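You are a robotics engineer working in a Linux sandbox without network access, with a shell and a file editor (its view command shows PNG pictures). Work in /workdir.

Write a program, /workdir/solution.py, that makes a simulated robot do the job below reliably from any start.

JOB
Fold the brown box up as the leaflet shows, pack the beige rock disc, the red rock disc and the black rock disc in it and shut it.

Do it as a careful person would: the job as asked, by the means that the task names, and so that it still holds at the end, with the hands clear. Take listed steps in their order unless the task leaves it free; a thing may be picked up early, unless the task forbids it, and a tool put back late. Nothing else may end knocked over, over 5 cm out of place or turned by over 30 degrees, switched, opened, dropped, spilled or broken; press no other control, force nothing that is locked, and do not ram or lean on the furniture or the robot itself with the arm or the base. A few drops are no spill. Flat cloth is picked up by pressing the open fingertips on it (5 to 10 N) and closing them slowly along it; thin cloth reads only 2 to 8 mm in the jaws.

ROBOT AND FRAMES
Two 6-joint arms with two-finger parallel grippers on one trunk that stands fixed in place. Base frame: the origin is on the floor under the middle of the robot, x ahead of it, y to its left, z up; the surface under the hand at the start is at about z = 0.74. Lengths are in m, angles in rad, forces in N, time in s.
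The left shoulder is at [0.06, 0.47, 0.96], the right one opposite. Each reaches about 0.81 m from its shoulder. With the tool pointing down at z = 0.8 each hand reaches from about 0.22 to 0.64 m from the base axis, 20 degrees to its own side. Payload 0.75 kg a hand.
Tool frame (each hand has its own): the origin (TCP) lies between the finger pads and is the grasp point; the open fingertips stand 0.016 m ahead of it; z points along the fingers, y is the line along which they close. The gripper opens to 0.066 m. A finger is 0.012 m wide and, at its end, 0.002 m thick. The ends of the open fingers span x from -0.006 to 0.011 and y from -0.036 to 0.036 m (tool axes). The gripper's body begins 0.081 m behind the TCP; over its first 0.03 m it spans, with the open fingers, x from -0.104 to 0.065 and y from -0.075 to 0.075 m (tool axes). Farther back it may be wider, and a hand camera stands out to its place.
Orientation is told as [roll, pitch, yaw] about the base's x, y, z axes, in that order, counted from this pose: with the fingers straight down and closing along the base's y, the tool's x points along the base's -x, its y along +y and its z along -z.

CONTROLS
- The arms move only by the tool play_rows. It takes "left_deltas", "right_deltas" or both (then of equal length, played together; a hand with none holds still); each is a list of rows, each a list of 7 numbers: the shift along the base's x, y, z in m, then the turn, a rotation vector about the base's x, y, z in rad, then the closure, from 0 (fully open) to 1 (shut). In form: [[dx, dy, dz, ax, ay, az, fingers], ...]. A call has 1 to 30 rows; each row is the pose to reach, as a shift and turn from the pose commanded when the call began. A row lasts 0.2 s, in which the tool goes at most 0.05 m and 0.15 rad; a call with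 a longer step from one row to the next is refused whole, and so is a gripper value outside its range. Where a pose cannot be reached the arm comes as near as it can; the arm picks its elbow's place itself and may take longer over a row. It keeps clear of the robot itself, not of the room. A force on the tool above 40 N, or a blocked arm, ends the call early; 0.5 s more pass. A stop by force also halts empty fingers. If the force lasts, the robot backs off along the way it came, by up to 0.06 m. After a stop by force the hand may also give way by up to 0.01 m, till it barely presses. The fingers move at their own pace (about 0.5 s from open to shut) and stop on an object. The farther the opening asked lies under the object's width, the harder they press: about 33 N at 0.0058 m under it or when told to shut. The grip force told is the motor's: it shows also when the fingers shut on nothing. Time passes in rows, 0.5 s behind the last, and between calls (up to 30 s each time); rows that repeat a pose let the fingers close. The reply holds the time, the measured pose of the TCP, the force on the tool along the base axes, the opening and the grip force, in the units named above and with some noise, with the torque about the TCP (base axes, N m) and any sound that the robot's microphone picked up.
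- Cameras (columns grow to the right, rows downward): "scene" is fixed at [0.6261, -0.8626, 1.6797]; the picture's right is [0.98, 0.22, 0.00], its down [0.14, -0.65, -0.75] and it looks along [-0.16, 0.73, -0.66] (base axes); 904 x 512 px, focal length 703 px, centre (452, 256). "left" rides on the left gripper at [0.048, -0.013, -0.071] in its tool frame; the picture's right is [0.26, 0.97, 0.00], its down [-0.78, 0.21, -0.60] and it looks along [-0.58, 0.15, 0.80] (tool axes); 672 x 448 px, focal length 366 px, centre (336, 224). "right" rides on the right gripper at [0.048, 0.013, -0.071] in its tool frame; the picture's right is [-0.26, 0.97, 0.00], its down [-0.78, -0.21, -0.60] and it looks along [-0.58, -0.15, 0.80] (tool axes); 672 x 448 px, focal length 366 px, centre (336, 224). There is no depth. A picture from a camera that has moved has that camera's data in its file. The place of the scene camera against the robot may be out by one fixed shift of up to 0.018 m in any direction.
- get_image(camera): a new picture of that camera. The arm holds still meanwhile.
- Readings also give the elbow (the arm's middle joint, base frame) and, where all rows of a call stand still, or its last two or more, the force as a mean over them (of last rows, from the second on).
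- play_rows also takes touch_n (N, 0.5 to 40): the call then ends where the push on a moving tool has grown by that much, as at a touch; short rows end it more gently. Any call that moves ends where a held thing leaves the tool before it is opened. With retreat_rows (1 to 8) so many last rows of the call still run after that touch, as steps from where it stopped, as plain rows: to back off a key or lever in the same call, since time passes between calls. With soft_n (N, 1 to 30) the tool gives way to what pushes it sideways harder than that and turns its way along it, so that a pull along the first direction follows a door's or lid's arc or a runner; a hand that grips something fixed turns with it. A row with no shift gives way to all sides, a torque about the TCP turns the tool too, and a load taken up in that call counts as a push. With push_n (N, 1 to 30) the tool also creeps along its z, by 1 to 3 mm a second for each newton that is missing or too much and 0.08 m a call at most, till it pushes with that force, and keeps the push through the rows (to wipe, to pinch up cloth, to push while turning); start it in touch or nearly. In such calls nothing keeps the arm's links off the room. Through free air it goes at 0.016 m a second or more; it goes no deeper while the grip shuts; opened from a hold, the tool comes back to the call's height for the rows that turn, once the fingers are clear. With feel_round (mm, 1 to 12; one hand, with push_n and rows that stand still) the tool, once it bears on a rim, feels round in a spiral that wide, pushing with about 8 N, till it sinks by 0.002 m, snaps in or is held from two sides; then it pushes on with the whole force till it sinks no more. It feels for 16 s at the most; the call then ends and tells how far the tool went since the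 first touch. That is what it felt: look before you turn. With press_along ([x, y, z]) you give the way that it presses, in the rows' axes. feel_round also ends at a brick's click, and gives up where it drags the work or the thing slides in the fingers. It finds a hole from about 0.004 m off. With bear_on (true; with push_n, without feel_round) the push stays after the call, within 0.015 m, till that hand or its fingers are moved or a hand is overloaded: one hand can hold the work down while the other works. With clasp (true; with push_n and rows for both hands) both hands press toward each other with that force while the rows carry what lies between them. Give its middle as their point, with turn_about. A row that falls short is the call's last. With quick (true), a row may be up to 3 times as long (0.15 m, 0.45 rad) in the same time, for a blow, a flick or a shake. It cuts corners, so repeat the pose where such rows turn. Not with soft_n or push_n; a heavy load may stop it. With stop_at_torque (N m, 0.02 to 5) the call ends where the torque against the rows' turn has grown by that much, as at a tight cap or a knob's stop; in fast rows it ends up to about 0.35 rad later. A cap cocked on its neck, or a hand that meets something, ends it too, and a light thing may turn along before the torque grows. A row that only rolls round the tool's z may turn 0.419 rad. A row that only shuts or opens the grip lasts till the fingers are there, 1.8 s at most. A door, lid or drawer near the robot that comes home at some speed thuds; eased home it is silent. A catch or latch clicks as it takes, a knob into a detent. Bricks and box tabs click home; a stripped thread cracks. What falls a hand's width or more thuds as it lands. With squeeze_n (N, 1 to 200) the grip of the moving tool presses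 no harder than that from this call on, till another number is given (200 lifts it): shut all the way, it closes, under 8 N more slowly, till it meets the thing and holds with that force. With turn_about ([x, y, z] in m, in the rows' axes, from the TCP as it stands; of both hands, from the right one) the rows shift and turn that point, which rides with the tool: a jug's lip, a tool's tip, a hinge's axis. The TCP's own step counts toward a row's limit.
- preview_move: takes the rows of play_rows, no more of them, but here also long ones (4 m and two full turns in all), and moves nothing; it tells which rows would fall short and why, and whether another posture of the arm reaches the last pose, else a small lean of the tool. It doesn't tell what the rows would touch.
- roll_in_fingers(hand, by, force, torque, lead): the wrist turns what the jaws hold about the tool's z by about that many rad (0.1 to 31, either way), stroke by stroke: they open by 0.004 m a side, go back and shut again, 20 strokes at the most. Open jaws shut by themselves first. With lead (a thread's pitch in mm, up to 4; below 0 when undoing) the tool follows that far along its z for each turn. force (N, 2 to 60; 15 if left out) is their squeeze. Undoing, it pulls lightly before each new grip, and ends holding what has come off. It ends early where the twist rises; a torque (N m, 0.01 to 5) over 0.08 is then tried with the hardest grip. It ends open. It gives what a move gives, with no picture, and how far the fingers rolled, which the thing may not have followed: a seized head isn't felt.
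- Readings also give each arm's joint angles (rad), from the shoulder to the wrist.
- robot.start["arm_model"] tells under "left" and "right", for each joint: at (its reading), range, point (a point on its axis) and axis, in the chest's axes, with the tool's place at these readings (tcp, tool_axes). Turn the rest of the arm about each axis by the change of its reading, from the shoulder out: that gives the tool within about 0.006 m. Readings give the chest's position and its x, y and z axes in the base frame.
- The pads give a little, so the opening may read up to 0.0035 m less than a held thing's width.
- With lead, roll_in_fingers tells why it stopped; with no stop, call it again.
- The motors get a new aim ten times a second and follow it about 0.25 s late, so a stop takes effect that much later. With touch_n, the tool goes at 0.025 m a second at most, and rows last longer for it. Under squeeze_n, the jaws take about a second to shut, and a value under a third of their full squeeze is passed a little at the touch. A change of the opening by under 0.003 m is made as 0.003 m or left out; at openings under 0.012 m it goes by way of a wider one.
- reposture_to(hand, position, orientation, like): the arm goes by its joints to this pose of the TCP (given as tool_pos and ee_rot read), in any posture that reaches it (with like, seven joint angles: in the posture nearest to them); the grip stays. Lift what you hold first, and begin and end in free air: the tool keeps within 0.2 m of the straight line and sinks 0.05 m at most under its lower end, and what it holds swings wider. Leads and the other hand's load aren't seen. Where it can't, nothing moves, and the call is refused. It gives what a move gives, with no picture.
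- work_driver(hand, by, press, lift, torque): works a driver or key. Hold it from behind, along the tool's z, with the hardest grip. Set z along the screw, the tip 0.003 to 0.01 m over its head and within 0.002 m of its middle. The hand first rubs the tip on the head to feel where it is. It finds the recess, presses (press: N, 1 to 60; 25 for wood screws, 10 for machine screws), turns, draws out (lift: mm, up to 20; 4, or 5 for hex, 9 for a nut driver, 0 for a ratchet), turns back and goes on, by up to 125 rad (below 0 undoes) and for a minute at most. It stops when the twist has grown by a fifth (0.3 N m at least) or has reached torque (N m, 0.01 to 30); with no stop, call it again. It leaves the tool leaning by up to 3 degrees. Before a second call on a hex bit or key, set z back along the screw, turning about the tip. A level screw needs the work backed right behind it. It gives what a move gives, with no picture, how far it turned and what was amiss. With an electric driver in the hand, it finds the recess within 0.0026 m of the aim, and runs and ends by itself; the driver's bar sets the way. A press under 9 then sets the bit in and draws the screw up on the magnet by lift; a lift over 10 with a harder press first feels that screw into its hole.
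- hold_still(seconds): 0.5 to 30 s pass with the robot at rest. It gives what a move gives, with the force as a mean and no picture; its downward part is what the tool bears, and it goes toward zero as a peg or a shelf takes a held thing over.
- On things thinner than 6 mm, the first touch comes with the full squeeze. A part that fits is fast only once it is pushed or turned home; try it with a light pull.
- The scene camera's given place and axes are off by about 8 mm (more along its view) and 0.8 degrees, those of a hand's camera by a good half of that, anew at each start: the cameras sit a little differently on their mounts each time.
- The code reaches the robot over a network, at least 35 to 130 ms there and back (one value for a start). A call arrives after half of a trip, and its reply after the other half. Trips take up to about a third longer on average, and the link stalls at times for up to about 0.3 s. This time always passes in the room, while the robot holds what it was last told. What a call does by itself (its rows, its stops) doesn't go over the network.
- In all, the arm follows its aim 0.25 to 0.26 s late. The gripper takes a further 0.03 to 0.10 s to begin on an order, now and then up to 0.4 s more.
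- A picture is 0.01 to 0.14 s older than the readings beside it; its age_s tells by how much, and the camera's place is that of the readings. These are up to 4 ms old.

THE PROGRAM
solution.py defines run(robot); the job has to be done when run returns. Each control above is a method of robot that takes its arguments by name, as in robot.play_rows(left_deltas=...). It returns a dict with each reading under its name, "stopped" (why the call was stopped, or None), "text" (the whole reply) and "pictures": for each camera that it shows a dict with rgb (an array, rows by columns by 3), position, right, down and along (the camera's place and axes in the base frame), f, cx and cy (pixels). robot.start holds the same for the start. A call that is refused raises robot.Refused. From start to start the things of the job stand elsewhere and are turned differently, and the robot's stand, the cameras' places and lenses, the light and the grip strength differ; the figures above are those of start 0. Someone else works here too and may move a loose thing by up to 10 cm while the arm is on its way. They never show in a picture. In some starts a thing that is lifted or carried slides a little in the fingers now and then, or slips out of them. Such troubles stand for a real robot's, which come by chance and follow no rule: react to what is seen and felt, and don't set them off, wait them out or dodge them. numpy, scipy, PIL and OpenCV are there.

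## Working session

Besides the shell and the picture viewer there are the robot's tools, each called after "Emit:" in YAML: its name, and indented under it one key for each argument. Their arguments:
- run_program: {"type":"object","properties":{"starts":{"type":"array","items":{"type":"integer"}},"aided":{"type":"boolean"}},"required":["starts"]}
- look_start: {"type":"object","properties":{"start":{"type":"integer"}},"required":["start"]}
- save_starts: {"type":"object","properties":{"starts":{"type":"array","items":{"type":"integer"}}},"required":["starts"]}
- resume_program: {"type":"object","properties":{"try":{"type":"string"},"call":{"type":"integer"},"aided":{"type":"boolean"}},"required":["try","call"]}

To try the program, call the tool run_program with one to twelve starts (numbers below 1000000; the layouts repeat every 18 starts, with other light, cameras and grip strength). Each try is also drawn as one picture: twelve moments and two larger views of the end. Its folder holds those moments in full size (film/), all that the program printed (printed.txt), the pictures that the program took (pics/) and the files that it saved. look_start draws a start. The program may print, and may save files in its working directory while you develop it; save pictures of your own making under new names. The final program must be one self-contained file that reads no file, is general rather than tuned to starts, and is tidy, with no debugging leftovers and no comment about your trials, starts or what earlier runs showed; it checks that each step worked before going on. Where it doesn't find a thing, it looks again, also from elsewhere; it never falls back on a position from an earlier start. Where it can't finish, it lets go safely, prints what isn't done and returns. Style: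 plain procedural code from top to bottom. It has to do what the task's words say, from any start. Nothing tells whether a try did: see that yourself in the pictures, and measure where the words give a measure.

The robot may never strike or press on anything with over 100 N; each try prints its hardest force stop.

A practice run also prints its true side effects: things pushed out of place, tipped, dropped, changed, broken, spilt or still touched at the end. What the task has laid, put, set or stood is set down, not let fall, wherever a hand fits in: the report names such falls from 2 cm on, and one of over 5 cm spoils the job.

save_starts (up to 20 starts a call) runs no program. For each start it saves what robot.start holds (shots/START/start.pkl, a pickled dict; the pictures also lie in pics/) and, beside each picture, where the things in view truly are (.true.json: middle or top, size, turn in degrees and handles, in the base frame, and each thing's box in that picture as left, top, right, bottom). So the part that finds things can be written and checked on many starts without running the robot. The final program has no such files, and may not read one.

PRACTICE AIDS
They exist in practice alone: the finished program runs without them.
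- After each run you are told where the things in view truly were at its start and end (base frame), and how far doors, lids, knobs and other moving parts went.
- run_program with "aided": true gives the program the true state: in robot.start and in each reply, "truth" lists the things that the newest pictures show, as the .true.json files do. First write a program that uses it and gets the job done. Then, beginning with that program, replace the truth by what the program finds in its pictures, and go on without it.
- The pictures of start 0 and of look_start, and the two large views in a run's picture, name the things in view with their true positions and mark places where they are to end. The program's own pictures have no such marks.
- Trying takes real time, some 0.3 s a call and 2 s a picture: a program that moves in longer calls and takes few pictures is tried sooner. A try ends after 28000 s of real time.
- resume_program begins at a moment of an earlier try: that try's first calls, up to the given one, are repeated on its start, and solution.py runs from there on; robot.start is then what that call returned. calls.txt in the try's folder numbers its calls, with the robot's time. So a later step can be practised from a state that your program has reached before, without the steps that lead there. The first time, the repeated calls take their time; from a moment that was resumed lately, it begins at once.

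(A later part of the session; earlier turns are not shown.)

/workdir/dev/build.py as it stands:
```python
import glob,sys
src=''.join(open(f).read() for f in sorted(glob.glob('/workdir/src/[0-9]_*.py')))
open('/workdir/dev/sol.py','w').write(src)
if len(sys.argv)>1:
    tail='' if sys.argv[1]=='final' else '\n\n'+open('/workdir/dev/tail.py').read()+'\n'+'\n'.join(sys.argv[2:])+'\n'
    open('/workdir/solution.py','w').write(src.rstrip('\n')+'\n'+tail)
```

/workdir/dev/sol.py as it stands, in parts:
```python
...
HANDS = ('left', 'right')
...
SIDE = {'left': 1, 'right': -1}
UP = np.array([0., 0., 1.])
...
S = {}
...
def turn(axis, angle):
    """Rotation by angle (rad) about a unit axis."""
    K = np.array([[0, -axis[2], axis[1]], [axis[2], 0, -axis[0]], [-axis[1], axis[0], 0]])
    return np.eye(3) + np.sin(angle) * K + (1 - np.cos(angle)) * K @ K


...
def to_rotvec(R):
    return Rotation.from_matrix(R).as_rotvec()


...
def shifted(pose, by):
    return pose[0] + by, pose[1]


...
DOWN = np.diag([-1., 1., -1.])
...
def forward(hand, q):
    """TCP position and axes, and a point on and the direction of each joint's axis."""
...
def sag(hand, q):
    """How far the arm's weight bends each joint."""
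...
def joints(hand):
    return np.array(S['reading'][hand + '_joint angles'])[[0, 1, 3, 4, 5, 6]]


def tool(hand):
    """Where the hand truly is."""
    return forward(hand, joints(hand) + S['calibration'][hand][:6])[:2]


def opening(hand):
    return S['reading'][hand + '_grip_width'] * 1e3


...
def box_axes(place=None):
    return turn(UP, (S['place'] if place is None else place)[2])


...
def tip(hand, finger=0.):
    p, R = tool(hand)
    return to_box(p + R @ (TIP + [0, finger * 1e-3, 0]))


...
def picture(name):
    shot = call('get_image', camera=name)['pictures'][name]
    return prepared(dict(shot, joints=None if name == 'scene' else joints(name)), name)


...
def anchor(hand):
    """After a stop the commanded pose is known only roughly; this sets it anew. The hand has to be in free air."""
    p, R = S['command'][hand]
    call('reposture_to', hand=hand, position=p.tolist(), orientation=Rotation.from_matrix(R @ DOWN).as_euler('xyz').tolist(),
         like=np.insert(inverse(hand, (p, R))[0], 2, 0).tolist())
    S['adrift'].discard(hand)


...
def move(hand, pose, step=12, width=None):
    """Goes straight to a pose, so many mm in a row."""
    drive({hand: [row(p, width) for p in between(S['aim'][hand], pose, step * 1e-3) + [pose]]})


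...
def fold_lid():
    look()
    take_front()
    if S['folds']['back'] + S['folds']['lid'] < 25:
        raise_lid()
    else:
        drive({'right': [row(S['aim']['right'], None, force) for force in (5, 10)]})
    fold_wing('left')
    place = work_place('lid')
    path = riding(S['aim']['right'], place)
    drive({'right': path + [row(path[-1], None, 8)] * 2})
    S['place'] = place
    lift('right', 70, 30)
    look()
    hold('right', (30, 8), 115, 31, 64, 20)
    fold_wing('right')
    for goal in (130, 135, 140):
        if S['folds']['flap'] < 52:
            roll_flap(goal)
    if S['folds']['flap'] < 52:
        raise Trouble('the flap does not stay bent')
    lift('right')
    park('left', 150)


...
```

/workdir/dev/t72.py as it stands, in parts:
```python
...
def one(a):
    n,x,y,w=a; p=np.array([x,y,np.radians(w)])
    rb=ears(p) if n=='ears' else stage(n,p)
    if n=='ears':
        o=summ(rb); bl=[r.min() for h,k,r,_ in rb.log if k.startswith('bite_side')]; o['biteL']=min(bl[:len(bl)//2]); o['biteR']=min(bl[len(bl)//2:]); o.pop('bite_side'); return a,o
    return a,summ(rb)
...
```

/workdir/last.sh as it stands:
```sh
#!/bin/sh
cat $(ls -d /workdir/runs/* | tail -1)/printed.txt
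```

```bash
cd /workdir; sed -i "s/hold('right', (30, 8), 115, 31, 64, 20)/hold('right', (30, 4), 112, 31, 64, 20)/" src/6_fold.py
cat > dev/tail.py <<'EOF'
# ================= development tail =================
import pickle, copy, time, traceback, os
np.set_printoptions(precision=1, suppress=True, linewidth=230)
D = dict(n=0, looks=[], states={}, truth={}, shots=[], use_truth=False, resume=None, job=None, stop_after=None, first=0, depth=0, keep=True)
TRUE_NAMES = {'left side': 'left', 'right side': 'right', 'front wall': 'front', 'wall top': 'top', 'inner wall': 'inner',
              'back wall': 'back', 'lid flap': 'flap', 'left lid wing': 'left wing', 'right lid wing': 'right wing'}
_call, _look, _run = call, look, run


def call(name, **arguments):
    D['n'] += 1
    try:
        reply = _call(name, **arguments)
    except S['robot'].Refused:
        D['n'] -= 1
        raise
    if name == 'get_image':
        for t in reply.get('truth') or []:
            D['truth'][t['name'] if t['name'] != 'rock disc' else 'disc %d' % len(D['truth'])] = t
        c = arguments['camera']; shot = reply['pictures'][c]
        D['shots'].append(dict({k: v for k, v in shot.items() if k != 'rgb'}, name=c, joints=None if c == 'scene' else joints(c),
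                               png=cv2.imencode('.png', shot['rgb'])[1]))
    else:
        extra = [l for l in reply['text'].split('\n') if not l.startswith(('t:', 'left_', 'right_', 'chest', 'left joints', 'right joints', 'stops so far', 'stopped in'))]
        if reply['stopped'] or extra:
            print('      >>', D['n'], name, reply['stopped'], extra)
    return reply


def true_state():
    T = D['truth']
    folds = {TRUE_NAMES.get(k[10:], k[10:]): t['now'] for k, t in T.items() if 'now' in t and k.startswith('brown box ')}
    pairs = [(p, T[n].get('pivot', T[n]['centre'])[:2]) for n, p in (('brown box', (0, 0)), ('brown box right side', (.0965, 0)), ('brown box left side', (-.0965, 0)),
             ('brown box front wall', (0, -.0615)), ('brown box back wall', (0, .0615))) if n in T]
    if len(pairs) < 3:
        return None, folds
    A, B = (np.array(v) for v in zip(*pairs)); a, b = A - A.mean(0), B - B.mean(0)
    y = np.arctan2((a[:, 0] * b[:, 1] - a[:, 1] * b[:, 0]).sum(), (a * b).sum())
    return np.r_[B.mean(0) - turn(UP, y)[:2, :2] @ A.mean(0), y], folds


def snapshot():
    return copy.deepcopy({k: ({a: b for a, b in v.items() if a not in ('pictures', 'truth')} if k == 'reading' else v) for k, v in S.items() if k != 'robot'})


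def look(expected={}, *a, **k):
    before = snapshot(); D['truth'], D['shots'] = {}, []; t = time.process_time(); trouble = None
    try:
        _look(expected, *a, **k)
    except Trouble as e:
        trouble = e
    for c in ('scene', 'left') if D['use_truth'] else ():
        if not any(s['name'] == c for s in D['shots']):
            picture(c)
    place, folds = true_state()
    if D['keep']:
        D['looks'].append(dict(n=D['n'], by=sys_name(), state=before, expected=dict(expected), shots=D['shots'], place=place, folds=folds,
                               discs=[t['centre'] for k, t in D['truth'].items() if k.startswith('disc ') and 'tray' not in k]))
    old = D.setdefault('folds', {}); shown = {n: '%.0f' % v + ('(%+.0f)' % (S['folds'][n] - v) if abs(S['folds'][n] - v) > 2.5 else '') for n, v in folds.items()
                                              if abs(v - old.get(n, 0)) > 1.5 or (abs(S['folds'][n] - v) > 5 and not D['use_truth'])}
    old.update({n: folds[n] for n in shown})
    k3 = np.array([1e3, 1e3, 57.3])
    print('    %d look' % D['n'], 'moved', (S['place'] if place is None or not D['use_truth'] else place) * k3 - before['place'] * k3,
          *(() if place is None or D['use_truth'] else ('err', (S['place'] - place) * k3)),
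          ', '.join(n + ' ' + v for n, v in shown.items()) if folds else {n: round(S['folds'][n]) for n in expected}, 'cpu %.1f' % (time.process_time() - t))
    if D['use_truth']:
        S['folds'].update(folds)
        S['place'] = S['place'] if place is None else place
    elif trouble:
        raise trouble


def sys_name():
    return traceback.extract_stack()[-3].name


def traced(f):
    def g(*a, **k):
        if f.__name__ not in ('drive',):
            D['states'][D['n']] = D['states'].get(D['n']) or snapshot()
        print('%d t=%.0f %s%s' % (D['n'], S['reading'].get('t', 0), f.__name__, tuple(np.round(x * [1, 1, 57.3], 3).tolist() if isinstance(x, np.ndarray) else x for x in a if not callable(x))), flush=True)
        return f(*a, **k)
    return g


for _n in D.get('traced', 'hold carry bite_side crease_side roll_ear tuck_ear raise_front roll_front click_front take_front raise_lid take_wing tuck_wing roll_flap pack_disc withdraw'.split()):
    globals()[_n] = traced(globals()[_n])
STEPS = tuple((t, traced(f)) for t, f in STEPS)


def note(hand, tag=''):
    w = opening(hand)
    print('      .', D['n'], tag, hand, tip(hand, w / 2), tip(hand, -w / 2), 'w %.1f' % w, 'F', np.array(S['reading'][hand + '_ft_force']) @ box_axes(),
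          'err', (tool(hand)[0] - S['aim'][hand][0]) @ box_axes() * 1e3)


_grip, _press, _begin, _calibrate = grip, press, begin, calibrate


def grip(hand, force):
    w = _grip(hand, force); print('      grip %s %.1f' % (hand, w), (tool(hand)[0] - S['aim'][hand][0]) @ box_axes() * 1e3); return w


def calibrate(pics):
    D['looks'].append(dict(n=D['n'], by='calibrate', state=snapshot(), shots=D['shots']))
    _calibrate(pics); place, _ = true_state()
    print('calibrated', {h: np.degrees(S['calibration'][h][:6]) for h in HANDS}, S['place'] * [1e3, 1e3, 57.3], '' if place is None else (S['place'] - place) * [1e3, 1e3, 57.3])


def begin(robot):
    if not D['resume']:
        return _begin(robot)
    folder, D['n'] = D['resume']
    S.update(pickle.load(open('/workdir/runs/%s/states.pkl' % folder, 'rb'))[D['n']], robot=robot)


def run(robot):
    global STEPS
    STEPS = STEPS[D['first']:D['stop_after']]
    try:
        if D['job']:
            begin(robot); D['job']()
        else:
            _run(robot)
    except Trouble as e:
        print('TROUBLE', e)
    except Exception:
        traceback.print_exc(file=__import__('sys').stdout)
    D['states'][D['n']] = snapshot()
    print('END calls', D['n'], 't', S['reading'].get('t'))
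    pickle.dump(D['states'], open('states.pkl', 'wb')); pickle.dump(D['looks'], open('looks.pkl', 'wb'))
EOF
cat > dev/t75.py <<'EOF'
from t72 import *
def two(a):
    n,x,y,w=a
    if n=='ears': return one(a)
    o={}
    for m in {'front':('front','tip'),'lid':('lid','shut')}[n]: o.update({m+':'+k:v for k,v in one((m,x,y,w))[1].items()})
    return a,o
if __name__=='__main__':
    g=np.random.default_rng(0); jobs=[]
    for n,N,lo,hi in (('ears',450,(0.35,0.10,-42),(0.42,0.24,-15)),('front',600,(0.29,0.04,-48),(0.40,0.14,-20)),('lid',600,(0.285,0.06,-46),(0.36,0.18,-18))):
        jobs+=[(n,*g.uniform(lo,hi)) for _ in range(N)]
    pickle.dump([two(j) for j in jobs],open('regions2.pkl','wb'))
EOF
python3 dev/build.py dev "D['use_truth']=True"; cd dev; cp sol.py sol_frozen.py; (OMP_NUM_THREADS=1 nohup python3 t75.py > t75.log 2>&1 &)
```

```text
(no output)
```

Emit:
run_program:
  starts: [17]
  aided: true

```text
start 17: the program ran to its end; ended at 866 s after 441 calls; force stops 1, the hardest at 42 N; side effects: none; picture: runs/080_start17/film.png
truly, at the start (base frame, m): brown box middle [0.323, 0.096, 0.741], turned -53.0 degrees; rock disc middle [0.495, -0.156, 0.753], turned -60.0 degrees; brown box inside top [0.325, 0.097, 0.743], turned -53.0 degrees; rock disc middle [0.552, -0.099, 0.753], turned -45.0 degrees; rock disc middle [0.608, -0.043, 0.753], turned -30.0 degrees; brown box back wall middle [0.39, 0.147, 0.741], turned to -0.0 degrees (shut 90.0, open 0.0); brown box front wall middle [0.257, 0.046, 0.741], turned to -0.0 degrees (shut 90.0, open 0.0); brown box right side middle [0.395, 0.002, 0.741], turned to 0.0 degrees (shut 90.0, open 0.0); brown box wall top middle [0.237, 0.031, 0.741], turned to -0.0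 degrees (shut 90.0, open 0.0); brown box right front ear middle [0.327, -0.049, 0.741], turned to -0.0 degrees (shut 90.0, open 0.0); brown box right back ear middle [0.461, 0.053, 0.741], turned to 0.0 degrees (shut 90.0, open 0.0); brown box left side middle [0.252, 0.19, 0.741], turned to 0.0 degrees (shut 90.0, open 0.0); brown box inner wall middle [0.218, 0.016, 0.741], turned to 0.0 degrees (shut 90.0, open 0.0); brown box lid middle [0.452, 0.194, 0.741], turned to -0.0 degrees (shut 90.0, open 0.0); brown box left back ear middle [0.318, 0.24, 0.741], turned to 0.0 degrees (shut 90.0, open 0.0); brown box left front ear middle [0.184, 0.138, 0.741], turned to -0.0 degrees (shut 90.0, open 0.0)
truly, at the end (base frame, m): brown box middle [0.302, 0.063, 0.741], turned 16.0 degrees; rock disc middle [0.495, -0.156, 0.753], turned -60.0 degrees; brown box inside top [0.301, 0.065, 0.743], turned 16.0 degrees; rock disc middle [0.552, -0.099, 0.753], turned -45.0 degrees; rock disc middle [0.608, -0.043, 0.753], turned -30.0 degrees; brown box lid flap middle [0.255, 0.224, 0.877], turned to -1.3 degrees (shut 90.0, open 0.0); brown box right lid wing middle [0.362, 0.2, 0.827], turned to 76.4 degrees (shut 90.0, open 0.0); brown box lid middle [0.266, 0.184, 0.816], turned to 15.5 degrees (shut 90.0, open 0.0); brown box left lid wing middle [0.181, 0.147, 0.827], turned to 88.6 degrees (shut 90.0, open 0.0); brown box right back ear middle [0.355, 0.139, 0.763], turned to 91.1 degrees (shut 90.0, open 0.0); brown box back wall middle [0.28, 0.138, 0.756], turned to 40.5 degrees (shut 90.0, open 0.0); brown box right side middle [0.395, 0.09, 0.763], turned to 89.4 degrees (shut 90.0, open 0.0); brown box left back ear middle [0.216, 0.101, 0.763], turned to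 85.7 degrees (shut 90.0, open 0.0); disc box leaflet middle [0.712, 0.37, 0.873], turned -35.0 degrees
truly, parts that move: brown box back wall turns from 90 (shut) to 0 (open) degrees: -0 at the start, -0.3 to 85.8 on the way, 40.5 at the end; brown box front wall turns from 90 (shut) to 0 (open) degrees: -0 at the start, -1.5 to 90.9 on the way, 89.3 at the end; brown box right side turns from 90 (shut) to 0 (open) degrees: 0 at the start, 0 to 151.6 on the way, 89.4 at the end; brown box wall top turns from 90 (shut) to 0 (open) degrees: -0 at the start, -0.2 to 97.5 on the way, 85.5 at the end; brown box right front ear turns from 90 (shut) to 0 (open) degrees: -0 at the start, -39.8 to 148.2 on the way, 89.5 at the end; brown box right back ear turns from 90 (shut) to 0 (open) degrees: 0 at the start, -40.3 to 149.8 on the way, 91.1 at the end; brown box left side turns from 90 (shut) to 0 (open) degrees: 0 at the start, 0 to 153.6 on the way, 90 at the end; brown box inner wall turns from 90 (shut) to 0 (open) degrees: 0 at the start, 0 to 109.5 on the way, 93.5 at the end
k moved [ 2.8 -0.2  0.3]  cpu 0.1
    283 look moved [ 1.2 -0.2 -0.3] front 2(+4), left 90 cpu 0.1
283 t=566 hold('left', (-10, 24), -80, 25, 34, 14)
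    292 look moved [ 0.6 -0.2  0. ] front 27(+3) cpu 0.1
292 t=594 roll_front()
      >> 294 play_rows stopped in row 30 (right hand): the held thing left the tool; the commanded pose is now the measured one []
      >> 295 play_rows stopped in row 9 (right hand): the held thing left the tool; the commanded pose is now the measured one []
297 t=620 click_front()
      >> 300 play_rows None ['heard: click, click']
    305 look moved [-0.4 -3.4  0.4] top 82, front 89, right 90(-6) cpu 0.1
    315 look moved [0. 0. 0.] top 85(+3) cpu 0.1
315 t=651 fold_lid()
    317 look moved [0. 0. 0.]  cpu 0.1
317 t=651 take_front()
      grip right 8.4 [ 2.4 -0.4 -2.9]
323 t=660 raise_lid()
      grip left 1.8 [4.1 6.3 7.3]
    343 look moved [ 4.2 -6.8 -0.2] left wing 66, back 44, lid 16(+6) cpu 0.1
343 t=711 tuck_wing('left', 168)
      >> 348 play_rows stopped in row 20 (left hand): the held thing left the tool; the commanded pose is now the measured one []
    351 look moved [ 4.6 -0.4 -2.1] left wing 89, lid 20(-4), back 35(+9), inner 95(-3) cpu 0.1
    355 look moved [3.6 2.8 0.2] back 38(-4) cpu 0.1
355 t=732 hold('right', (30, 4), 112, 31, 64, 20)
361 t=745 take_wing('right',)
      grip left 2.2 [ -0.7  -5.1 -20.6]
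    375 look moved [-3.4 -3.8  0.8] back 31(+6), right wing 60 cpu 0.1
375 t=771 tuck_wing('right', 168)
      >> 380 play_rows stopped in row 23 (left hand): the held thing left the tool; the commanded pose is now the measured one []
    383 look moved [-16.   -9.8  14.4] back 38(-7), right wing 76(+14), lid 17 cpu 0.1
383 t=787 tuck_wing('right', 171)
    393 look moved [-11.2 -15.6  14.7]  cpu 0.1
393 t=802 tuck_wing('right', 171)
    401 look moved [  1.  -25.2  16. ] back 44(-5) cpu 0.1
401 t=815 tuck_wing('right', 171)
    408 look moved [17.2 13.   7.9] back 41(+3), lid 15(+3) cpu 0.1
Trouble while folding the lid: the right wing does not stay in
408 t=828 withdraw()
419 t=846 fold_lid()
    421 look moved [-4.6 -6.5 -2.6]  cpu 0.1
421 t=846 take_front()
Trouble while folding the lid: a pose is out of the right arm's reach
421 t=846 withdraw()
430 t=856 fold_lid()
    432 look moved [0. 0. 0.]  cpu 0.1
432 t=856 take_front()
Trouble while folding the lid: a pose is out of the right arm's reach
432 t=856 withdraw()
Not done: folding the lid, packing the discs, shutting the box
END calls 441 t 866.2
```

```bash
cd /workdir; ./last.sh | head -90 | cut -c1-200
```

```text
6 t=9 survey()
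calibrated {'left': array([ 0.1,  0.2, -0.3, -0.6,  1.2,  1.7]), 'right': array([-1.6, -0.2,  0. ,  5.1,  0.4,  2.9])} [322.1  98.2 -52.7] [-1.3  2.  -0.1]
38 t=67 fold_sides()
    40 look moved [ 1.1 -1.8  0.1]  cpu 0.1
40 t=67 bite_side('left',)
    51 look moved [ 6.  -6.9  0.1] left 22 cpu 0.1
51 t=94 bite_side('left',)
      >> 57 play_rows stopped in row 2 (left hand): the force on the tool passed its limit at 42 N (the readings are from after the stop); the commanded pose is now the measured one []
Trouble while folding the sides: stopped in row 2 (left hand): the force on the tool passed its limit at 42 N (the readings are from after the stop); the commanded pose is now the measured one
57 t=107 withdraw()
68 t=126 fold_sides()
    70 look moved [ 3.9 -4.7  0.2] left 37(-15) cpu 0.1
70 t=126 bite_side('left',)
    83 look moved [ 4.9 -5.9 -0.2] left 75 cpu 0.1
83 t=156 carry([0.368, 0.13, -32.002],)
      grip left 1.8 [-0.2  0.1 -0.1]
    90 look moved [ 1.8 -2.  -0.5]  cpu 0.1
90 t=168 bite_side('right',)
    101 look moved [-1.8  1.   0.5] right 3(+20) cpu 0.1
101 t=188 bite_side('right',)
    112 look moved [-4.2  3.   0.1] right 21 cpu 0.1
112 t=207 bite_side('right',)
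    123 look moved [-9.2  4.2  1. ] right 31(+5) cpu 0.1
123 t=226 bite_side('right',)
    132 look moved [-9.8  5.8  0.3] right 39(+4) cpu 0.1
132 t=242 bite_side('right',)
    144 look moved [-6.8  2.   0.1] right 70(+4) cpu 0.1
145 t=271 hold('right', (15, -125), 115, 48, 50, 12)
149 t=281 crease_side('left', 15)
    158 look moved [0. 0. 0.] left 91, left front ear -23(+3), left back ear -23(+3) cpu 0.1
158 t=308 crease_side('right', 15)
    167 look moved [0. 0. 0.] right 89, right front ear -18, right back ear -18 cpu 0.1
167 t=332 fold_ears()
167 t=332 roll_ear('left', 'back')
      grip left 2.2 [-1.3 -0.3 -2. ]
    179 look moved [ 0.6  0.  -0. ] left back ear 85(-3), left 88(+3) cpu 0.1
179 t=360 roll_ear('right', 'back')
      grip left 2.2 [-1.5  0.4 -2. ]
    189 look moved [ 0.2 -0.6 -0.3] right back ear 84, right 86(+4) cpu 0.1
189 t=384 tuck_ear('right', 'back', 168)
    196 look moved [-0.8  0.4  0.4] right back ear 92(-4) cpu 0.1
196 t=397 roll_ear('left', 'front')
Trouble while folding the ears: the left arm has no room to work here
196 t=397 withdraw()
207 t=421 fold_ears()
    209 look moved [ -3.1 -14.5  -0.3]  cpu 0.1
209 t=421 carry([0.368, 0.13, -32.002],)
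      grip left 1.8 [-1.6 -0.6 -2.9]
    216 look moved [ 1.  -2.2 -0.2]  cpu 0.1
217 t=441 hold('right', (15, -125), 115, 48, 50, 12)
222 t=453 roll_ear('left', 'front')
      grip left 2.2 [-0.   0.7 -2.5]
    235 look moved [-0.4  0.2  0.2] left front ear 82 cpu 0.1
235 t=481 tuck_ear('left', 'front', 164)
    243 look moved [ 1.6 -1.  -0.5] left front ear 89 cpu 0.1
243 t=496 roll_ear('right', 'front')
      grip left 2.2 [-1.6 -0.3 -1.4]
    256 look moved [ 4.  -1.  -1.5] right front ear 83 cpu 0.1
256 t=524 tuck_ear('right', 'front', 164)
    264 look moved [-2.   1.2  0.7] right 84, right front ear 91(-3) cpu 0.1
265 t=541 fold_front()
    267 look moved [0. 0. 0.]  cpu 0.1
267 t=541 raise_front()
267 t=541 carry([0.335, 0.08, -35.003],)
      grip left 1.8 [-2.4 -0.1 -2.6]
    273 look moved [ 2.8 -0.2  0.3]  cpu 0.1
    283 look moved [ 1.2 -0.2 -0.3] front 2(+4), left 90 cpu 0.1
283 t=566 hold('left', (-10, 24), -80, 25, 34, 14)
    292 look moved [ 0.6 -0.2  0. ] front 27(+3) cpu 0.1
292 t=594 roll_front()
      >> 294 play_rows stopped in row 30 (right hand): the held thing left the tool; the commanded pose is now the measured one []
      >> 295 play_rows stopped in row 9 (right hand): the held thing left the tool; the commanded pose is now the measured one []
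297 t=620 click_front()
      >> 300 play_rows None ['heard: click, click']
    305 look moved [-0.4 -3.4  0.4] top 82, front 89, right 90(-6) cpu 0.1
    315 look moved [0. 0. 0.] top 85(+3) cpu 0.1
315 t=651 fold_lid()
    317 look moved [0. 0. 0.]  cpu 0.1
317 t=651 take_front()
      grip right 8.4 [ 2.4 -0.4 -2.9]
323 t=660 raise_lid()
      grip left 1.8 [4.1 6.3 7.3]
    343 look moved [ 4.2 -6.8 -0.2] left wing 66, back 44, lid 16(+6) cpu 0.1
343 t=711 tuck_wing('left', 168)
      >> 348 play_rows stopped in row 20 (left hand): the held thing left the tool; the commanded pose is now the measured one []
    351 look moved [ 4.6 -0.4 -2.1] left wing 89, lid 20(-4), back 35(+9), inner 95(-3) cpu 0.1
    355 look moved [3.6 2.8 0.2] back 38(-4) cpu 0.1
355 t=732 hold('right', (30, 4), 112, 31, 64, 20)
361 t=745 take_wing('right',)
      grip left 2.2 [ -0.7  -5.1 -20.6]
```

View /workdir/runs/080_start17/film.png

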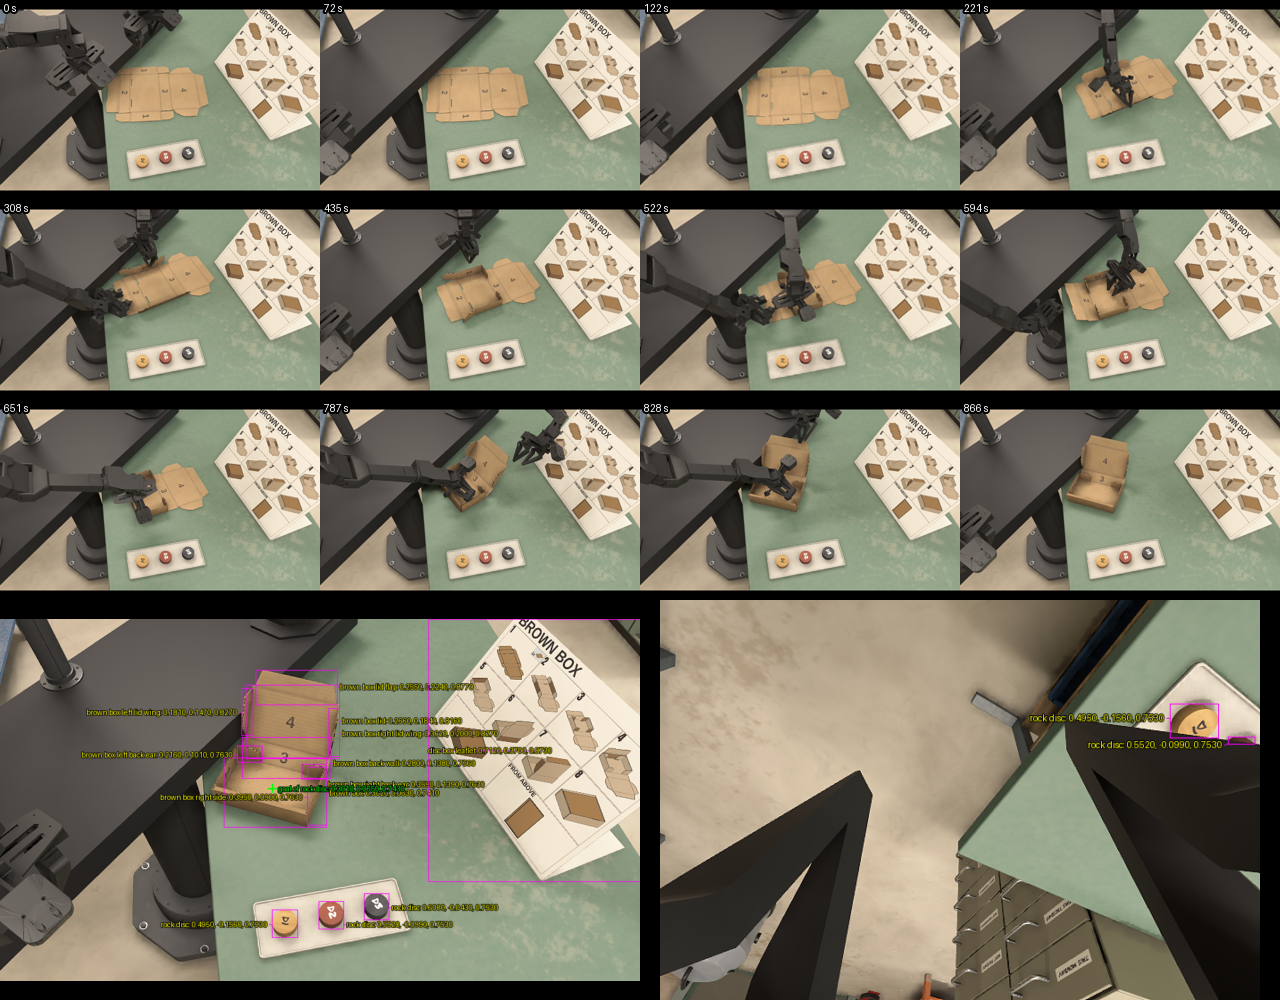

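```bash
cd /workdir; cat > dev/st.py <<'EOF'
import sys,pickle,glob; sys.path.insert(0,'/workdir/dev')
from sol import *
np.set_printoptions(precision=1,suppress=True,linewidth=230)
d=glob.glob('/workdir/runs/%s*'%sys.argv[1])[0]
items=dict(pickle.load(open(d+'/states.pkl','rb')))
for l in pickle.load(open(d+'/looks.pkl','rb')): items.setdefault(l['n'],l['state'])
for n in sorted(items):
    if not int(sys.argv[2])<=n<=int(sys.argv[3]): continue
    S.update(items[n])
    if 'place' not in S: continue
    print(n,*[x for h in HANDS for x in (h[0],'tip',tip(h).round(),'err',(tool(h)[0]-S['aim'][h][0])@box_axes()*1e3,'bias',(S['bias'][h]*1e3).round(),'F',(np.array(S['reading'][h+'_ft_force'])@box_axes()).round())],S['adrift'] or '')
EOF
python3 dev/st.py 080 38 410; sed -n 343,384p runs/080_start17/calls.txt | tr '\n' ';'
```

```text
38 l tip [-226.  173.  298.] err [-1.3 -1.1  2.9] bias [ 0.  2.  1.  0.  1. -1.] F [1. 1. 0.] r tip [ 373. -283.  294.] err [ 0.6  0.5 -2. ] bias [ 2.  3. -3.  0.  3.  4.] F [2. 4. 1.] 
40 l tip [-228.  174.  298.] err [-1.3 -1.1  2.9] bias [ 0.  2.  1.  0.  1. -1.] F [1. 1. 0.] r tip [ 370. -283.  294.] err [ 0.6  0.5 -2. ] bias [ 2.  3. -3.  0.  3.  4.] F [2. 4. 1.] 
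51 l tip [-118.   -2.   73.] err [ 2.2 -1.3  0.1] bias [ 3.  1. -4. -6.  3.  7.] F [-0.  0. -4.] r tip [ 360. -286.  294.] err [-0.2 -1.8 -1.5] bias [ 2.  3. -3.  0.  3.  4.] F [-0.  2. -0.] 
57 l tip [-100.    0.   21.] err [16.   0.1  8.6] bias [-4. -1.  4.  2. -4. -4.] F [ 2. -0. -1.] r tip [ 360. -286.  294.] err [-0.2 -1.8 -1.5] bias [ 2.  3. -3.  0.  3.  4.] F [1. 1. 2.] 
68 l tip [-235.  175.  293.] err [-2.9  0.4 -0.5] bias [-2.  4. -1.  2. -1. -1.] F [3. 2. 1.] r tip [ 370. -287.  291.] err [-1.   0.4 -2.7] bias [-0. -1. -3.  1.  1. -2.] F [-1. -3. -2.] 
70 l tip [-240.  176.  293.] err [-2.9  0.4 -0.5] bias [-2.  4. -1.  2. -1. -1.] F [3. 2. 1.] r tip [ 363. -288.  291.] err [-1.   0.4 -2.7] bias [-0. -1. -3.  1.  1. -2.] F [-1. -3. -2.] 
83 l tip [-108.    0.   76.] err [-1.4  1.3  0.7] bias [-5.  2. -7.  7.  5. -6.] F [-0. -1. -3.] r tip [ 357. -286.  293.] err [-0.7  2.  -0.8] bias [-0. -1. -3.  1.  1. -2.] F [ 0. -1.  0.] 
90 l tip [-104.    0.   96.] err [0.6 0.4 3. ] bias [-5. -2. -4.  5.  5. -4.] F [ 1.  0. -3.] r tip [ 236. -449.  293.] err [-0.4  2.5 -0.8] bias [-0. -1. -3.  1.  1. -2.] F [-0. -1.  0.] 
101 l tip [114.  -2.  71.] err [ 0.4 -0.9 -1.6] bias [ 3. -4.  3. -1. -3.  3.] F [ 1. -1. -4.] r tip [ 235. -451.  293.] err [-0.3  2.6 -1.4] bias [-0. -1. -3.  1.  1. -2.] F [-0. -0.  0.] 
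112 l tip [118.  -0.  70.] err [ 3.3  0.1 -2.5] bias [  0.  18. -28.   1.  14.   3.] F [ 2. -0. -4.] r tip [ 239. -452.  293.] err [-0.3  2.6 -1.4] bias [-0. -1. -3.  1.  1. -2.] F [ 1. -0.  0.] 
123 l tip [118.   1.  65.] err [-1.7  1.9 -4.1] bias [-1.  1. 11.  2. -7.  4.] F [ 0. -1. -4.] r tip [ 241. -455.  293.] err [-0.2  2.6 -1.4] bias [-0. -1. -3.  1.  1. -2.] F [-0.  0. -0.] 
132 l tip [115.  -2.  66.] err [-1.4 -1.1 -2.6] bias [ 5.  6. -6.  3.  3.  3.] F [ 1. -0. -3.] r tip [ 250. -456.  293.] err [-0.2  2.6 -1.4] bias [-0. -1. -3.  1.  1. -2.] F [-0. -1. -0.] 
144 l tip [97. -0. 71.] err [-1.  -0.  -3.2] bias [ 2.  3.  0.  3. -3.  1.] F [ 1. -1. -3.] r tip [ 250. -456.  293.] err [-0.2  2.6 -1.4] bias [-0. -1. -3.  1.  1. -2.] F [-1.  0.  0.] 
145 l tip [-130.  196.  295.] err [-0.9 -1.4  0.7] bias [-1.  8. -3.  3. -0.  0.] F [6. 1. 1.] r tip [ 256. -455.  293.] err [-0.2  2.6 -1.4] bias [-0. -1. -3.  1.  1. -2.] F [ 0. -0. -0.] 
149 l tip [-132.  196.  293.] err [-2.5 -1.7 -0.5] bias [-1.  8. -3.  3. -0.  0.] F [3. 1. 0.] r tip [  15. -124.    6.] err [-0.1  0.9  3.4] bias [-1.  3. -0. -3.  1.  5.] F [ 0. -0. 20.] 
158 l tip [-75.  -1.  81.] err [-3.3 -0.8 -0.3] bias [ 7. -5.  7. -1. -1.  4.] F [ 0. -0. -3.] r tip [  15. -124.    6.] err [0.3 1.4 3.2] bias [-1.  3. -0. -3.  1.  5.] F [ 2. -1. 21.] 
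167 l tip [70.  1. 81.] err [-1.3  0.6 -0.7] bias [ 1.  5. -4.  0.  0.  6.] F [ 0. -0. -4.] r tip [  15. -124.    6.] err [0.3 1.5 3.3] bias [-1.  3. -0. -3.  1.  5.] F [-0. -1. 20.] 
179 l tip [-67.  60.  87.] err [ 0.3 -0.9  0.3] bias [ 6. -0. -3. -2.  2.  4.] F [ 0. -0. -4.] r tip [  15. -124.    6.] err [0.3 1.5 3.3] bias [-1.  3. -0. -3.  1.  5.] F [-1. -0. 20.] 
189 l tip [66. 63. 88.] err [0.2 0.5 1.5] bias [-0.  2. -3. -1.  1. -2.] F [ 2. -1. -3.] r tip [  15. -123.    6.] err [0.3 1.5 3.3] bias [-1.  3. -0. -3.  1.  5.] F [-1. -0. 21.] 
196 l tip [71. 17. 78.] err [-2.7 -0.5 -1.8] bias [ 1.  7. -2.  1.  4.  2.] F [ 0. -1. -4.] r tip [  15. -123.    6.] err [0.3 1.5 3.3] bias [-1.  3. -0. -3.  1.  5.] F [-0. -1. 20.] 
207 l tip [-131.  197.  294.] err [-2.  -0.7  0.3] bias [ 0.  6.  1. -0. -1.  2.] F [ 2.  0. -0.] r tip [ 257. -458.  293.] err [ 1.  -0.6 -1. ] bias [-1.  2. -1. -0.  2.  1.] F [ 1.  1. -3.] 
209 l tip [-137.  211.  294.] err [-2.  -0.7  0.3] bias [ 0.  6.  1. -0. -1.  2.] F [ 2.  0. -0.] r tip [ 255. -442.  293.] err [ 1.  -0.6 -1. ] bias [-1.  2. -1. -0.  2.  1.] F [ 1.  1. -3.] 
216 l tip [-98.  -2.  93.] err [-0.5 -1.5 -0. ] bias [ 2.  2. -0.  4.  1. -0.] F [ 1. -1. -4.] r tip [ 237. -455.  296.] err [ 1.9 -0.7  1.7] bias [-1.  2. -1. -0.  2.  1.] F [ 0.  1. -1.] 
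217 l tip [-172.  190.  294.] err [-2.1 -0.8  0.4] bias [ 2.  6. -4.  2.  1.  5.] F [ 1.  0. -4.] r tip [ 237. -453.  296.] err [ 1.9 -0.6  2.3] bias [-1.  2. -1. -0.  2.  1.] F [ 1.  1. -1.] 
222 l tip [-171.  190.  296.] err [-1.6 -1.1  2.2] bias [ 2.  6. -4.  2.  1.  5.] F [-0.  1. -3.] r tip [  17. -123.    6.] err [2.2 1.4 3.5] bias [-4.  2. -2. -1.  1.  0.] F [ 0.  0. 21.] 
235 l tip [-67. -62.  84.] err [-0.3 -0.4 -3.3] bias [ 2.  7. -6. -2. -2.  6.] F [-0. -1. -4.] r tip [  19. -124.    6.] err [3.4 1.2 3.3] bias [-4.  2. -2. -1.  1.  0.] F [-0. -1. 22.] 
243 l tip [-75. -17.  79.] err [ 0.2  2.3 -1. ] bias [-3.  4. -2. -1.  5. -0.] F [-1.  0. -4.] r tip [  18. -124.    6.] err [3.4 1.2 3.3] bias [-4.  2. -2. -1.  1.  0.] F [-0. -1. 21.] 
256 l tip [ 64. -62.  87.] err [-1.1 -0.7 -0.1] bias [ 3. -1.  1. -2. -2.  4.] F [ 4. -1. -3.] r tip [  18. -124.    6.] err [4.4 1.4 3.3] bias [-4.  2. -2. -1.  1.  0.] F [-0. -1. 22.] 
264 l tip [ 76. -17.  82.] err [3.4 1.  2.1] bias [-3.  2. -7.  0.  2.  1.] F [ 2.  0. -3.] r tip [  18. -124.    6.] err [4.4 1.4 3.3] bias [-4.  2. -2. -1.  1.  0.] F [-1.  0. 22.] 
265 l tip [ 79. -18.  83.] err [3.8 1.2 3.2] bias [-3.  2. -7.  0.  2.  1.] F [ 1. -1. -4.] r tip [  16. -126.   83.] err [ 1.7 -0.2  0.4] bias [-4.  2. -2. -1.  1.  0.] F [-0.  4. -4.] 
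267 l tip [ 79. -18.  83.] err [3.8 1.2 3.2] bias [-3.  2. -7.  0.  2.  1.] F [ 1. -1. -4.] r tip [  16. -126.   83.] err [ 1.7 -0.2  0.4] bias [-4.  2. -2. -1.  1.  0.] F [-0.  4. -4.] 
273 l tip [-97.   1.  21.] err [ 0.1  1.3 -2.3] bias [-3.  4. -5.  1.  0.  1.] F [-4.  2.  1.] r tip [ 23. -66.  84.] err [ 1.  -0.9  1.7] bias [-4.  2. -2. -1.  1.  0.] F [-0.  4. -3.] 
283 l tip [-100.   -1.   93.] err [ 1.   0.5 -0.4] bias [-3.  4. -5.  1.  0.  1.] F [ 0. -0. -4.] r tip [  24. -128.   30.] err [ 2.2 -1.5 -1.9] bias [-5. -1.  3. -3.  1. -0.] F [ 0. -2.  2.] 
292 l tip [-9. 23.  5.] err [ 1.3 -0.4  2.8] bias [ 5.  1. -1. -3. -7.  7.] F [-1.  2. 27.] r tip [  23. -180.   43.] err [1.8 1.1 3.4] bias [-5. -1.  3. -3.  1. -0.] F [-0.  2.  1.] 
297 l tip [-9. 24.  6.] err [ 1.  -0.4  3.1] bias [ 5.  1. -1. -3. -7.  7.] F [ 1. -0.  1.] r tip [ 26. -58.   5.] err [3.9 0.4 1.1] bias [-5. -1.  3. -3.  1. -0.] F [ 0. 10.  4.] {'right'}
305 l tip [-167.  238.  318.] err [15.  -0.7 24. ] bias [ 14.  -9.   9. -13. -17.  14.] F [5. 1. 1.] r tip [ 24. -59.  58.] err [ 2.4 -0.7 -2. ] bias [-5. -1.  3. -3.  1. -0.] F [ 0.  3. -2.] {'right'}
315 l tip [-169.  242.  318.] err [13.5 -0.6 24. ] bias [ 14.  -9.   9. -13. -17.  14.] F [2. 1. 0.] r tip [ 20. -57.  65.] err [-2.5  0.1 -1.1] bias [ 1.  6. -5. -2.  4.  2.] F [ 0.  1. -3.] 
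317 l tip [-169.  242.  318.] err [13.5 -0.6 24. ] bias [ 14.  -9.   9. -13. -17.  14.] F [2. 1. 0.] r tip [ 20. -57.  65.] err [-2.5  0.1 -1.1] bias [ 1.  6. -5. -2.  4.  2.] F [ 0.  1. -3.] 
323 l tip [-170.  242.  318.] err [13.  -0.8 24. ] bias [ 14.  -9.   9. -13. -17.  14.] F [2. 0. 0.] r tip [ 24. -58.   9.] err [ 2.4 -0.4 -2.9] bias [-2.  8. -8.  1.  6.  1.] F [-1. -2.  3.] 
343 l tip [-111.   85.  211.] err [ 8.3 -0.6 11. ] bias [-12. -24.  61.  26. -69. -38.] F [ 0.  0. -3.] r tip [ 26. -56.   8.] err [ 8.3 -1.3 -1.4] bias [-2.  8. -8.  1.  6.  1.] F [ 1. -1. 16.] 
351 l tip [-71. 165. 156.] err [ -8.7   3.8 -23.7] bias [  -1.  -24.  104.    1. -121.  -46.] F [ 1. -1. -4.] r tip [ 27. -55.   7.] err [ 9.7 -0.  -1.6] bias [-2.  8. -8.  1.  6.  1.] F [1. 1. 0.] {'left'}
355 l tip [-26. 145. 157.] err [ -7.8   3.9 -21.9] bias [  -1.  -24.  104.    1. -121.  -46.] F [ 1.  0. -2.] r tip [ 20. -49.  96.] err [ 6.8 11.7 17. ] bias [-2.  8. -8.  1.  6.  1.] F [-0.  2. -4.] {'left'}
361 l tip [-25. 146. 160.] err [ -6.9   4.8 -19.5] bias [  -1.  -24.  104.    1. -121.  -46.] F [ 2.  0. -2.] r tip [25. -2.  7.] err [-4.7 -5.3  4.6] bias [ 27.  -7.  44. -44. -46.  33.] F [-2. 13. 20.] {'left'}
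375 l tip [117. 160. 165.] err [  5.3  -1.9 -20.7] bias [  4.   9.  59.   2. -76.  -2.] F [-10.  -2.  -0.] r tip [25.  1.  7.] err [-5.  -6.4  5. ] bias [ 27.  -7.  44. -44. -46.  33.] F [-1.  7. 20.] 
383 l tip [119. 187. 146.] err [ -1.1   3.7 -12.6] bias [ -2.   8.  14.   1. -31.  -0.] F [ 0. -0. -3.] r tip [30.  9.  5.] err [-13.5  -5.6   2.3] bias [ 27.  -7.  44. -44. -46.  33.] F [0. 3. 1.] {'left'}
393 l tip [114. 170. 168.] err [-0.6 -1.  -1.3] bias [ 4.  6. -8. -0. -2.  4.] F [ 0. -0. -4.] r tip [41. 18.  6.] err [-14.6  -1.7   3.7] bias [ 27.  -7.  44. -44. -46.  33.] F [-2. -1.  1.] 
401 l tip [113. 173. 174.] err [2.  2.7 0.1] bias [-6.  1. -4. -1.  8. -2.] F [ 0.  0. -3.] r tip [48. 31.  5.] err [-14.5   2.2   2.9] bias [ 27.  -7.  44. -44. -46.  33.] F [-1. -1.  0.] 
408 l tip [ 65. 135. 184.] err [ 2.3 -2.   1.3] bias [ 1.  0. -4. -3. -3.  4.] F [ 1. -2. -2.] r tip [36. 18. 13.] err [-9.3  5.  11. ] bias [ 27.  -7.  44. -44. -46.  33.] F [0. 0. 2.] 
343 711.2 s get_image;344 715.9 s play_rows;345 716.9 s play_rows;346 717.9 s play_rows;347 719.0 s play_rows;348 723.7 s play_rows;349 727.3 s play_rows;350 727.4 s get_image;351 727.6 s get_image;352 730.2 s play_rows;353 732.4 s play_rows;354 732.5 s get_image;355 732.7 s get_image;356 739.3 s play_rows;357 740.1 s play_rows;358 741.2 s play_rows;359 742.2 s play_rows;360 743.2 s play_rows;361 745.2 s play_rows;362 746.3 s play_rows;363 747.1 s reposture_to;364 750.5 s play_rows;365 751.5 s play_rows;366 752.5 s play_rows;367 753.5 s play_rows;368 755.1 s play_rows;369 757.6 s play_rows;370 762.2 s play_rows;371 765.8 s hold_still;372 768.4 s play_rows;373 770.8 s play_rows;374 770.9 s get_image;375 771.1 s get_image;376 775.5 s play_rows;377 776.5 s play_rows;378 777.5 s play_rows;379 778.6 s play_rows;380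 784.0 s play_rows;381 787.2 s play_rows;382 787.3 s get_image;383 787.5 s get_image;384 788.5 s play_rows;
```

```bash
cd /workdir; cat > /tmp/job.py <<'EOF'
def job():
    P={h:(np.array([0.42,0.2*SIDE[h],0.85]),DOWN) for h in HANDS}; Q={h:shifted(P[h],np.array([-0.05,0.05*SIDE[h],0.06])) for h in HANDS}
    def test(tag):
        for h in HANDS:
            S['bias'][h]=np.zeros(6); move(h,Q[h],20); move(h,P[h],20); print(tag,h,(tool(h)[0]-P[h][0])*1e3,to_rotvec(tool(h)[1]@P[h][1].T)*1e3)
    test('anchored'); test('again')
    for variant in (0,1):
        r=call('play_rows',left_deltas=[[0,0,0.01*k,0,0,0,0] for k in range(1,9)],touch_n=0.5); print(r['stopped'])
        for h in HANDS: S['command'][h]=forward(h,joints(h)-variant*sag(h,joints(h)))[:2]; print(h,forward(h,joints(h))[0]*1e3,np.array(r[h+'_tool_pos'])*1e3,S['command'][h][0]*1e3)
        test('variant %d'%variant)
        for h in HANDS: anchor(h)
        test('anchored')
D['job']=job
EOF
python3 dev/build.py dev "$(cat /tmp/job.py)"; cat dev/t75.log; ls dev/regions2.pkl
```

```text
dev/regions2.pkl
```

Emit:
run_program:
  starts: [17]
  aided: true

```text
start 17: the program ran to its end; ended at 60 s after 36 calls; force stops 0; side effects: none; picture: runs/081_start17/film.png
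truly, at the start (base frame, m): brown box middle [0.323, 0.096, 0.741], turned -53.0 degrees; rock disc middle [0.495, -0.156, 0.753], turned -60.0 degrees; brown box inside top [0.325, 0.097, 0.743], turned -53.0 degrees; rock disc middle [0.552, -0.099, 0.753], turned -45.0 degrees; rock disc middle [0.608, -0.043, 0.753], turned -30.0 degrees; brown box back wall middle [0.39, 0.147, 0.741], turned to -0.0 degrees (shut 90.0, open 0.0); brown box front wall middle [0.257, 0.046, 0.741], turned to -0.0 degrees (shut 90.0, open 0.0); brown box right side middle [0.395, 0.002, 0.741], turned to 0.0 degrees (shut 90.0, open 0.0); brown box wall top middle [0.237, 0.031, 0.741], turned to -0.0 degrees (shut 90.0, open 0.0); brown box right front ear middle [0.327, -0.049, 0.741], turned to -0.0 degrees (shut 90.0, open 0.0); brown box right back ear middle [0.461, 0.053, 0.741], turned to 0.0 degrees (shut 90.0, open 0.0); brown box left side middle [0.252, 0.19, 0.741], turned to 0.0 degrees (shut 90.0, open 0.0); brown box inner wall middle [0.218, 0.016, 0.741], turned to 0.0 degrees (shut 90.0, open 0.0); brown box lid middle [0.452, 0.194, 0.741], turned to -0.0 degrees (shut 90.0, open 0.0); brown box left back ear middle [0.318, 0.24, 0.741], turned to 0.0 degrees (shut 90.0, open 0.0); brown box left front ear middle [0.184, 0.138, 0.741], turned to -0.0 degrees (shut 90.0, open 0.0)
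truly, at the end (base frame, m): brown box middle [0.323, 0.096, 0.741], turned -53.0 degrees; rock disc middle [0.495, -0.156, 0.753], turned -60.0 degrees; brown box inside top [0.325, 0.097, 0.743], turned -53.0 degrees; rock disc middle [0.552, -0.099, 0.753], turned -45.0 degrees; rock disc middle [0.608, -0.043, 0.753], turned -30.0 degrees; brown box lid middle [0.452, 0.194, 0.741], turned to -0.0 degrees (shut 90.0, open 0.0); brown box back wall middle [0.39, 0.147, 0.741], turned to -0.0 degrees (shut 90.0, open 0.0); brown box left lid wing middle [0.389, 0.281, 0.741], turned to 0.0 degrees (shut 90.0, open 0.0); brown box lid flap middle [0.51, 0.239, 0.741], turned to 0.0 degrees (shut 90.0, open 0.0); brown box left back ear middle [0.318, 0.24, 0.741], turned to 0.0 degrees (shut 90.0, open 0.0); brown box right lid wing middle [0.519, 0.11, 0.741], turned to 0.0 degrees (shut 90.0, open 0.0); brown box right back ear middle [0.461, 0.053, 0.741], turned to 0.0 degrees (shut 90.0, open 0.0); disc tray middle [0.552, -0.099, 0.744], turned -45.0 degrees; brown box left side middle [0.252, 0.19, 0.741], turned to 0.0 degrees (shut 90.0, open 0.0); brown box right front ear middle [0.327, -0.049, 0.741], turned to -0.0 degrees (shut 90.0, open 0.0); brown box right side middle [0.395, 0.002, 0.741], turned to 0.0 degrees (shut 90.0, open 0.0)
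truly, parts that move: brown box back wall turns from 90 (shut) to 0 (open) degrees: -0 at the start, -0 to -0 on the way, -0 at the end; brown box front wall turns from 90 (shut) to 0 (open) degrees: -0 at the start, -0 to -0 on the way, -0 at the end; brown box right side turns from 90 (shut) to 0 (open) degrees: 0 at the start, 0 to 0 on the way, 0 at the end; brown box wall top turns from 90 (shut) to 0 (open) degrees: -0 at the start, -0 to -0 on the way, -0 at the end; brown box right front ear turns from 90 (shut) to 0 (open) degrees: -0 at the start, -0 to -0 on the way, -0 at the end; brown box right back ear turns from 90 (shut) to 0 (open) degrees: 0 at the start, 0 to 0 on the way, 0 at the end; brown box left side turns from 90 (shut) to 0 (open) degrees: 0 at the start, 0 to 0 on the way, 0 at the end; brown box inner wall turns from 90 (shut) to 0 (open) degrees: 0 at the start, 0 to 0 on the way, 0 at the end
anchored left [ 0.5  1.  -0.7] [2.6 3.5 3. ]
anchored right [ 0.4 -1.5 -0.7] [-1.7  6.7 -4.5]
again left [-0.6  0.2 -0.6] [0.8 1.1 2. ]
again right [-1.5 -1.6 -0.8] [-1.9  5.4 -3. ]
      >> 15 play_rows stopped in row 1 (left hand): the force on the tool changed by as much as was asked; the commanded pose now lies on the row's line, as far along as the tool got []
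stopped in row 1 (left hand): the force on the tool changed by as much as was asked; the commanded pose now lies on the row's line, as far along as the tool got
left [419.3 199.6 850.1] [419.5 199.6 850.3] [419.3 199.6 850.1]
right [ 419.  -201.1  849.7] [ 419.  -200.9  849.9] [ 419.  -201.1  849.7]
variant 0 left [ 4.7 -2.8  8.8] [-15.  -15.8  -0.5]
variant 0 right [3.1 1.  8.7] [  9.8 -15.9  -3. ]
anchored left [-1.2 -0.9 -0.3] [ 0.7  3.8 -1. ]
anchored right [-0.   0.3 -0.3] [-4.4  5.9  0. ]
      >> 26 play_rows stopped in row 1 (left hand): the force on the tool changed by as much as was asked; the commanded pose now lies on the row's line, as far along as the tool got []
stopped in row 1 (left hand): the force on the tool changed by as much as was asked; the commanded pose now lies on the row's line, as far along as the tool got
left [419.3 198.6 851. ] [419.7 198.6 850.6] [422.6 196.3 861.6]
right [ 420.9 -199.   849.8] [ 420.6 -198.9  850. ] [ 424.2 -196.6  860.6]
variant 1 left [ 0.6  1.  -1.1] [3.8 5.1 3. ]
variant 1 right [-2.8 -1.8 -3.4] [-5.1  6.7 -2. ]
anchored left [0.1 0.9 0.6] [-2.9 -1.   2. ]
anchored right [-1.7 -0.3 -1.7] [-3.4  1.7 -1. ]
END calls 36 t 60.0
```

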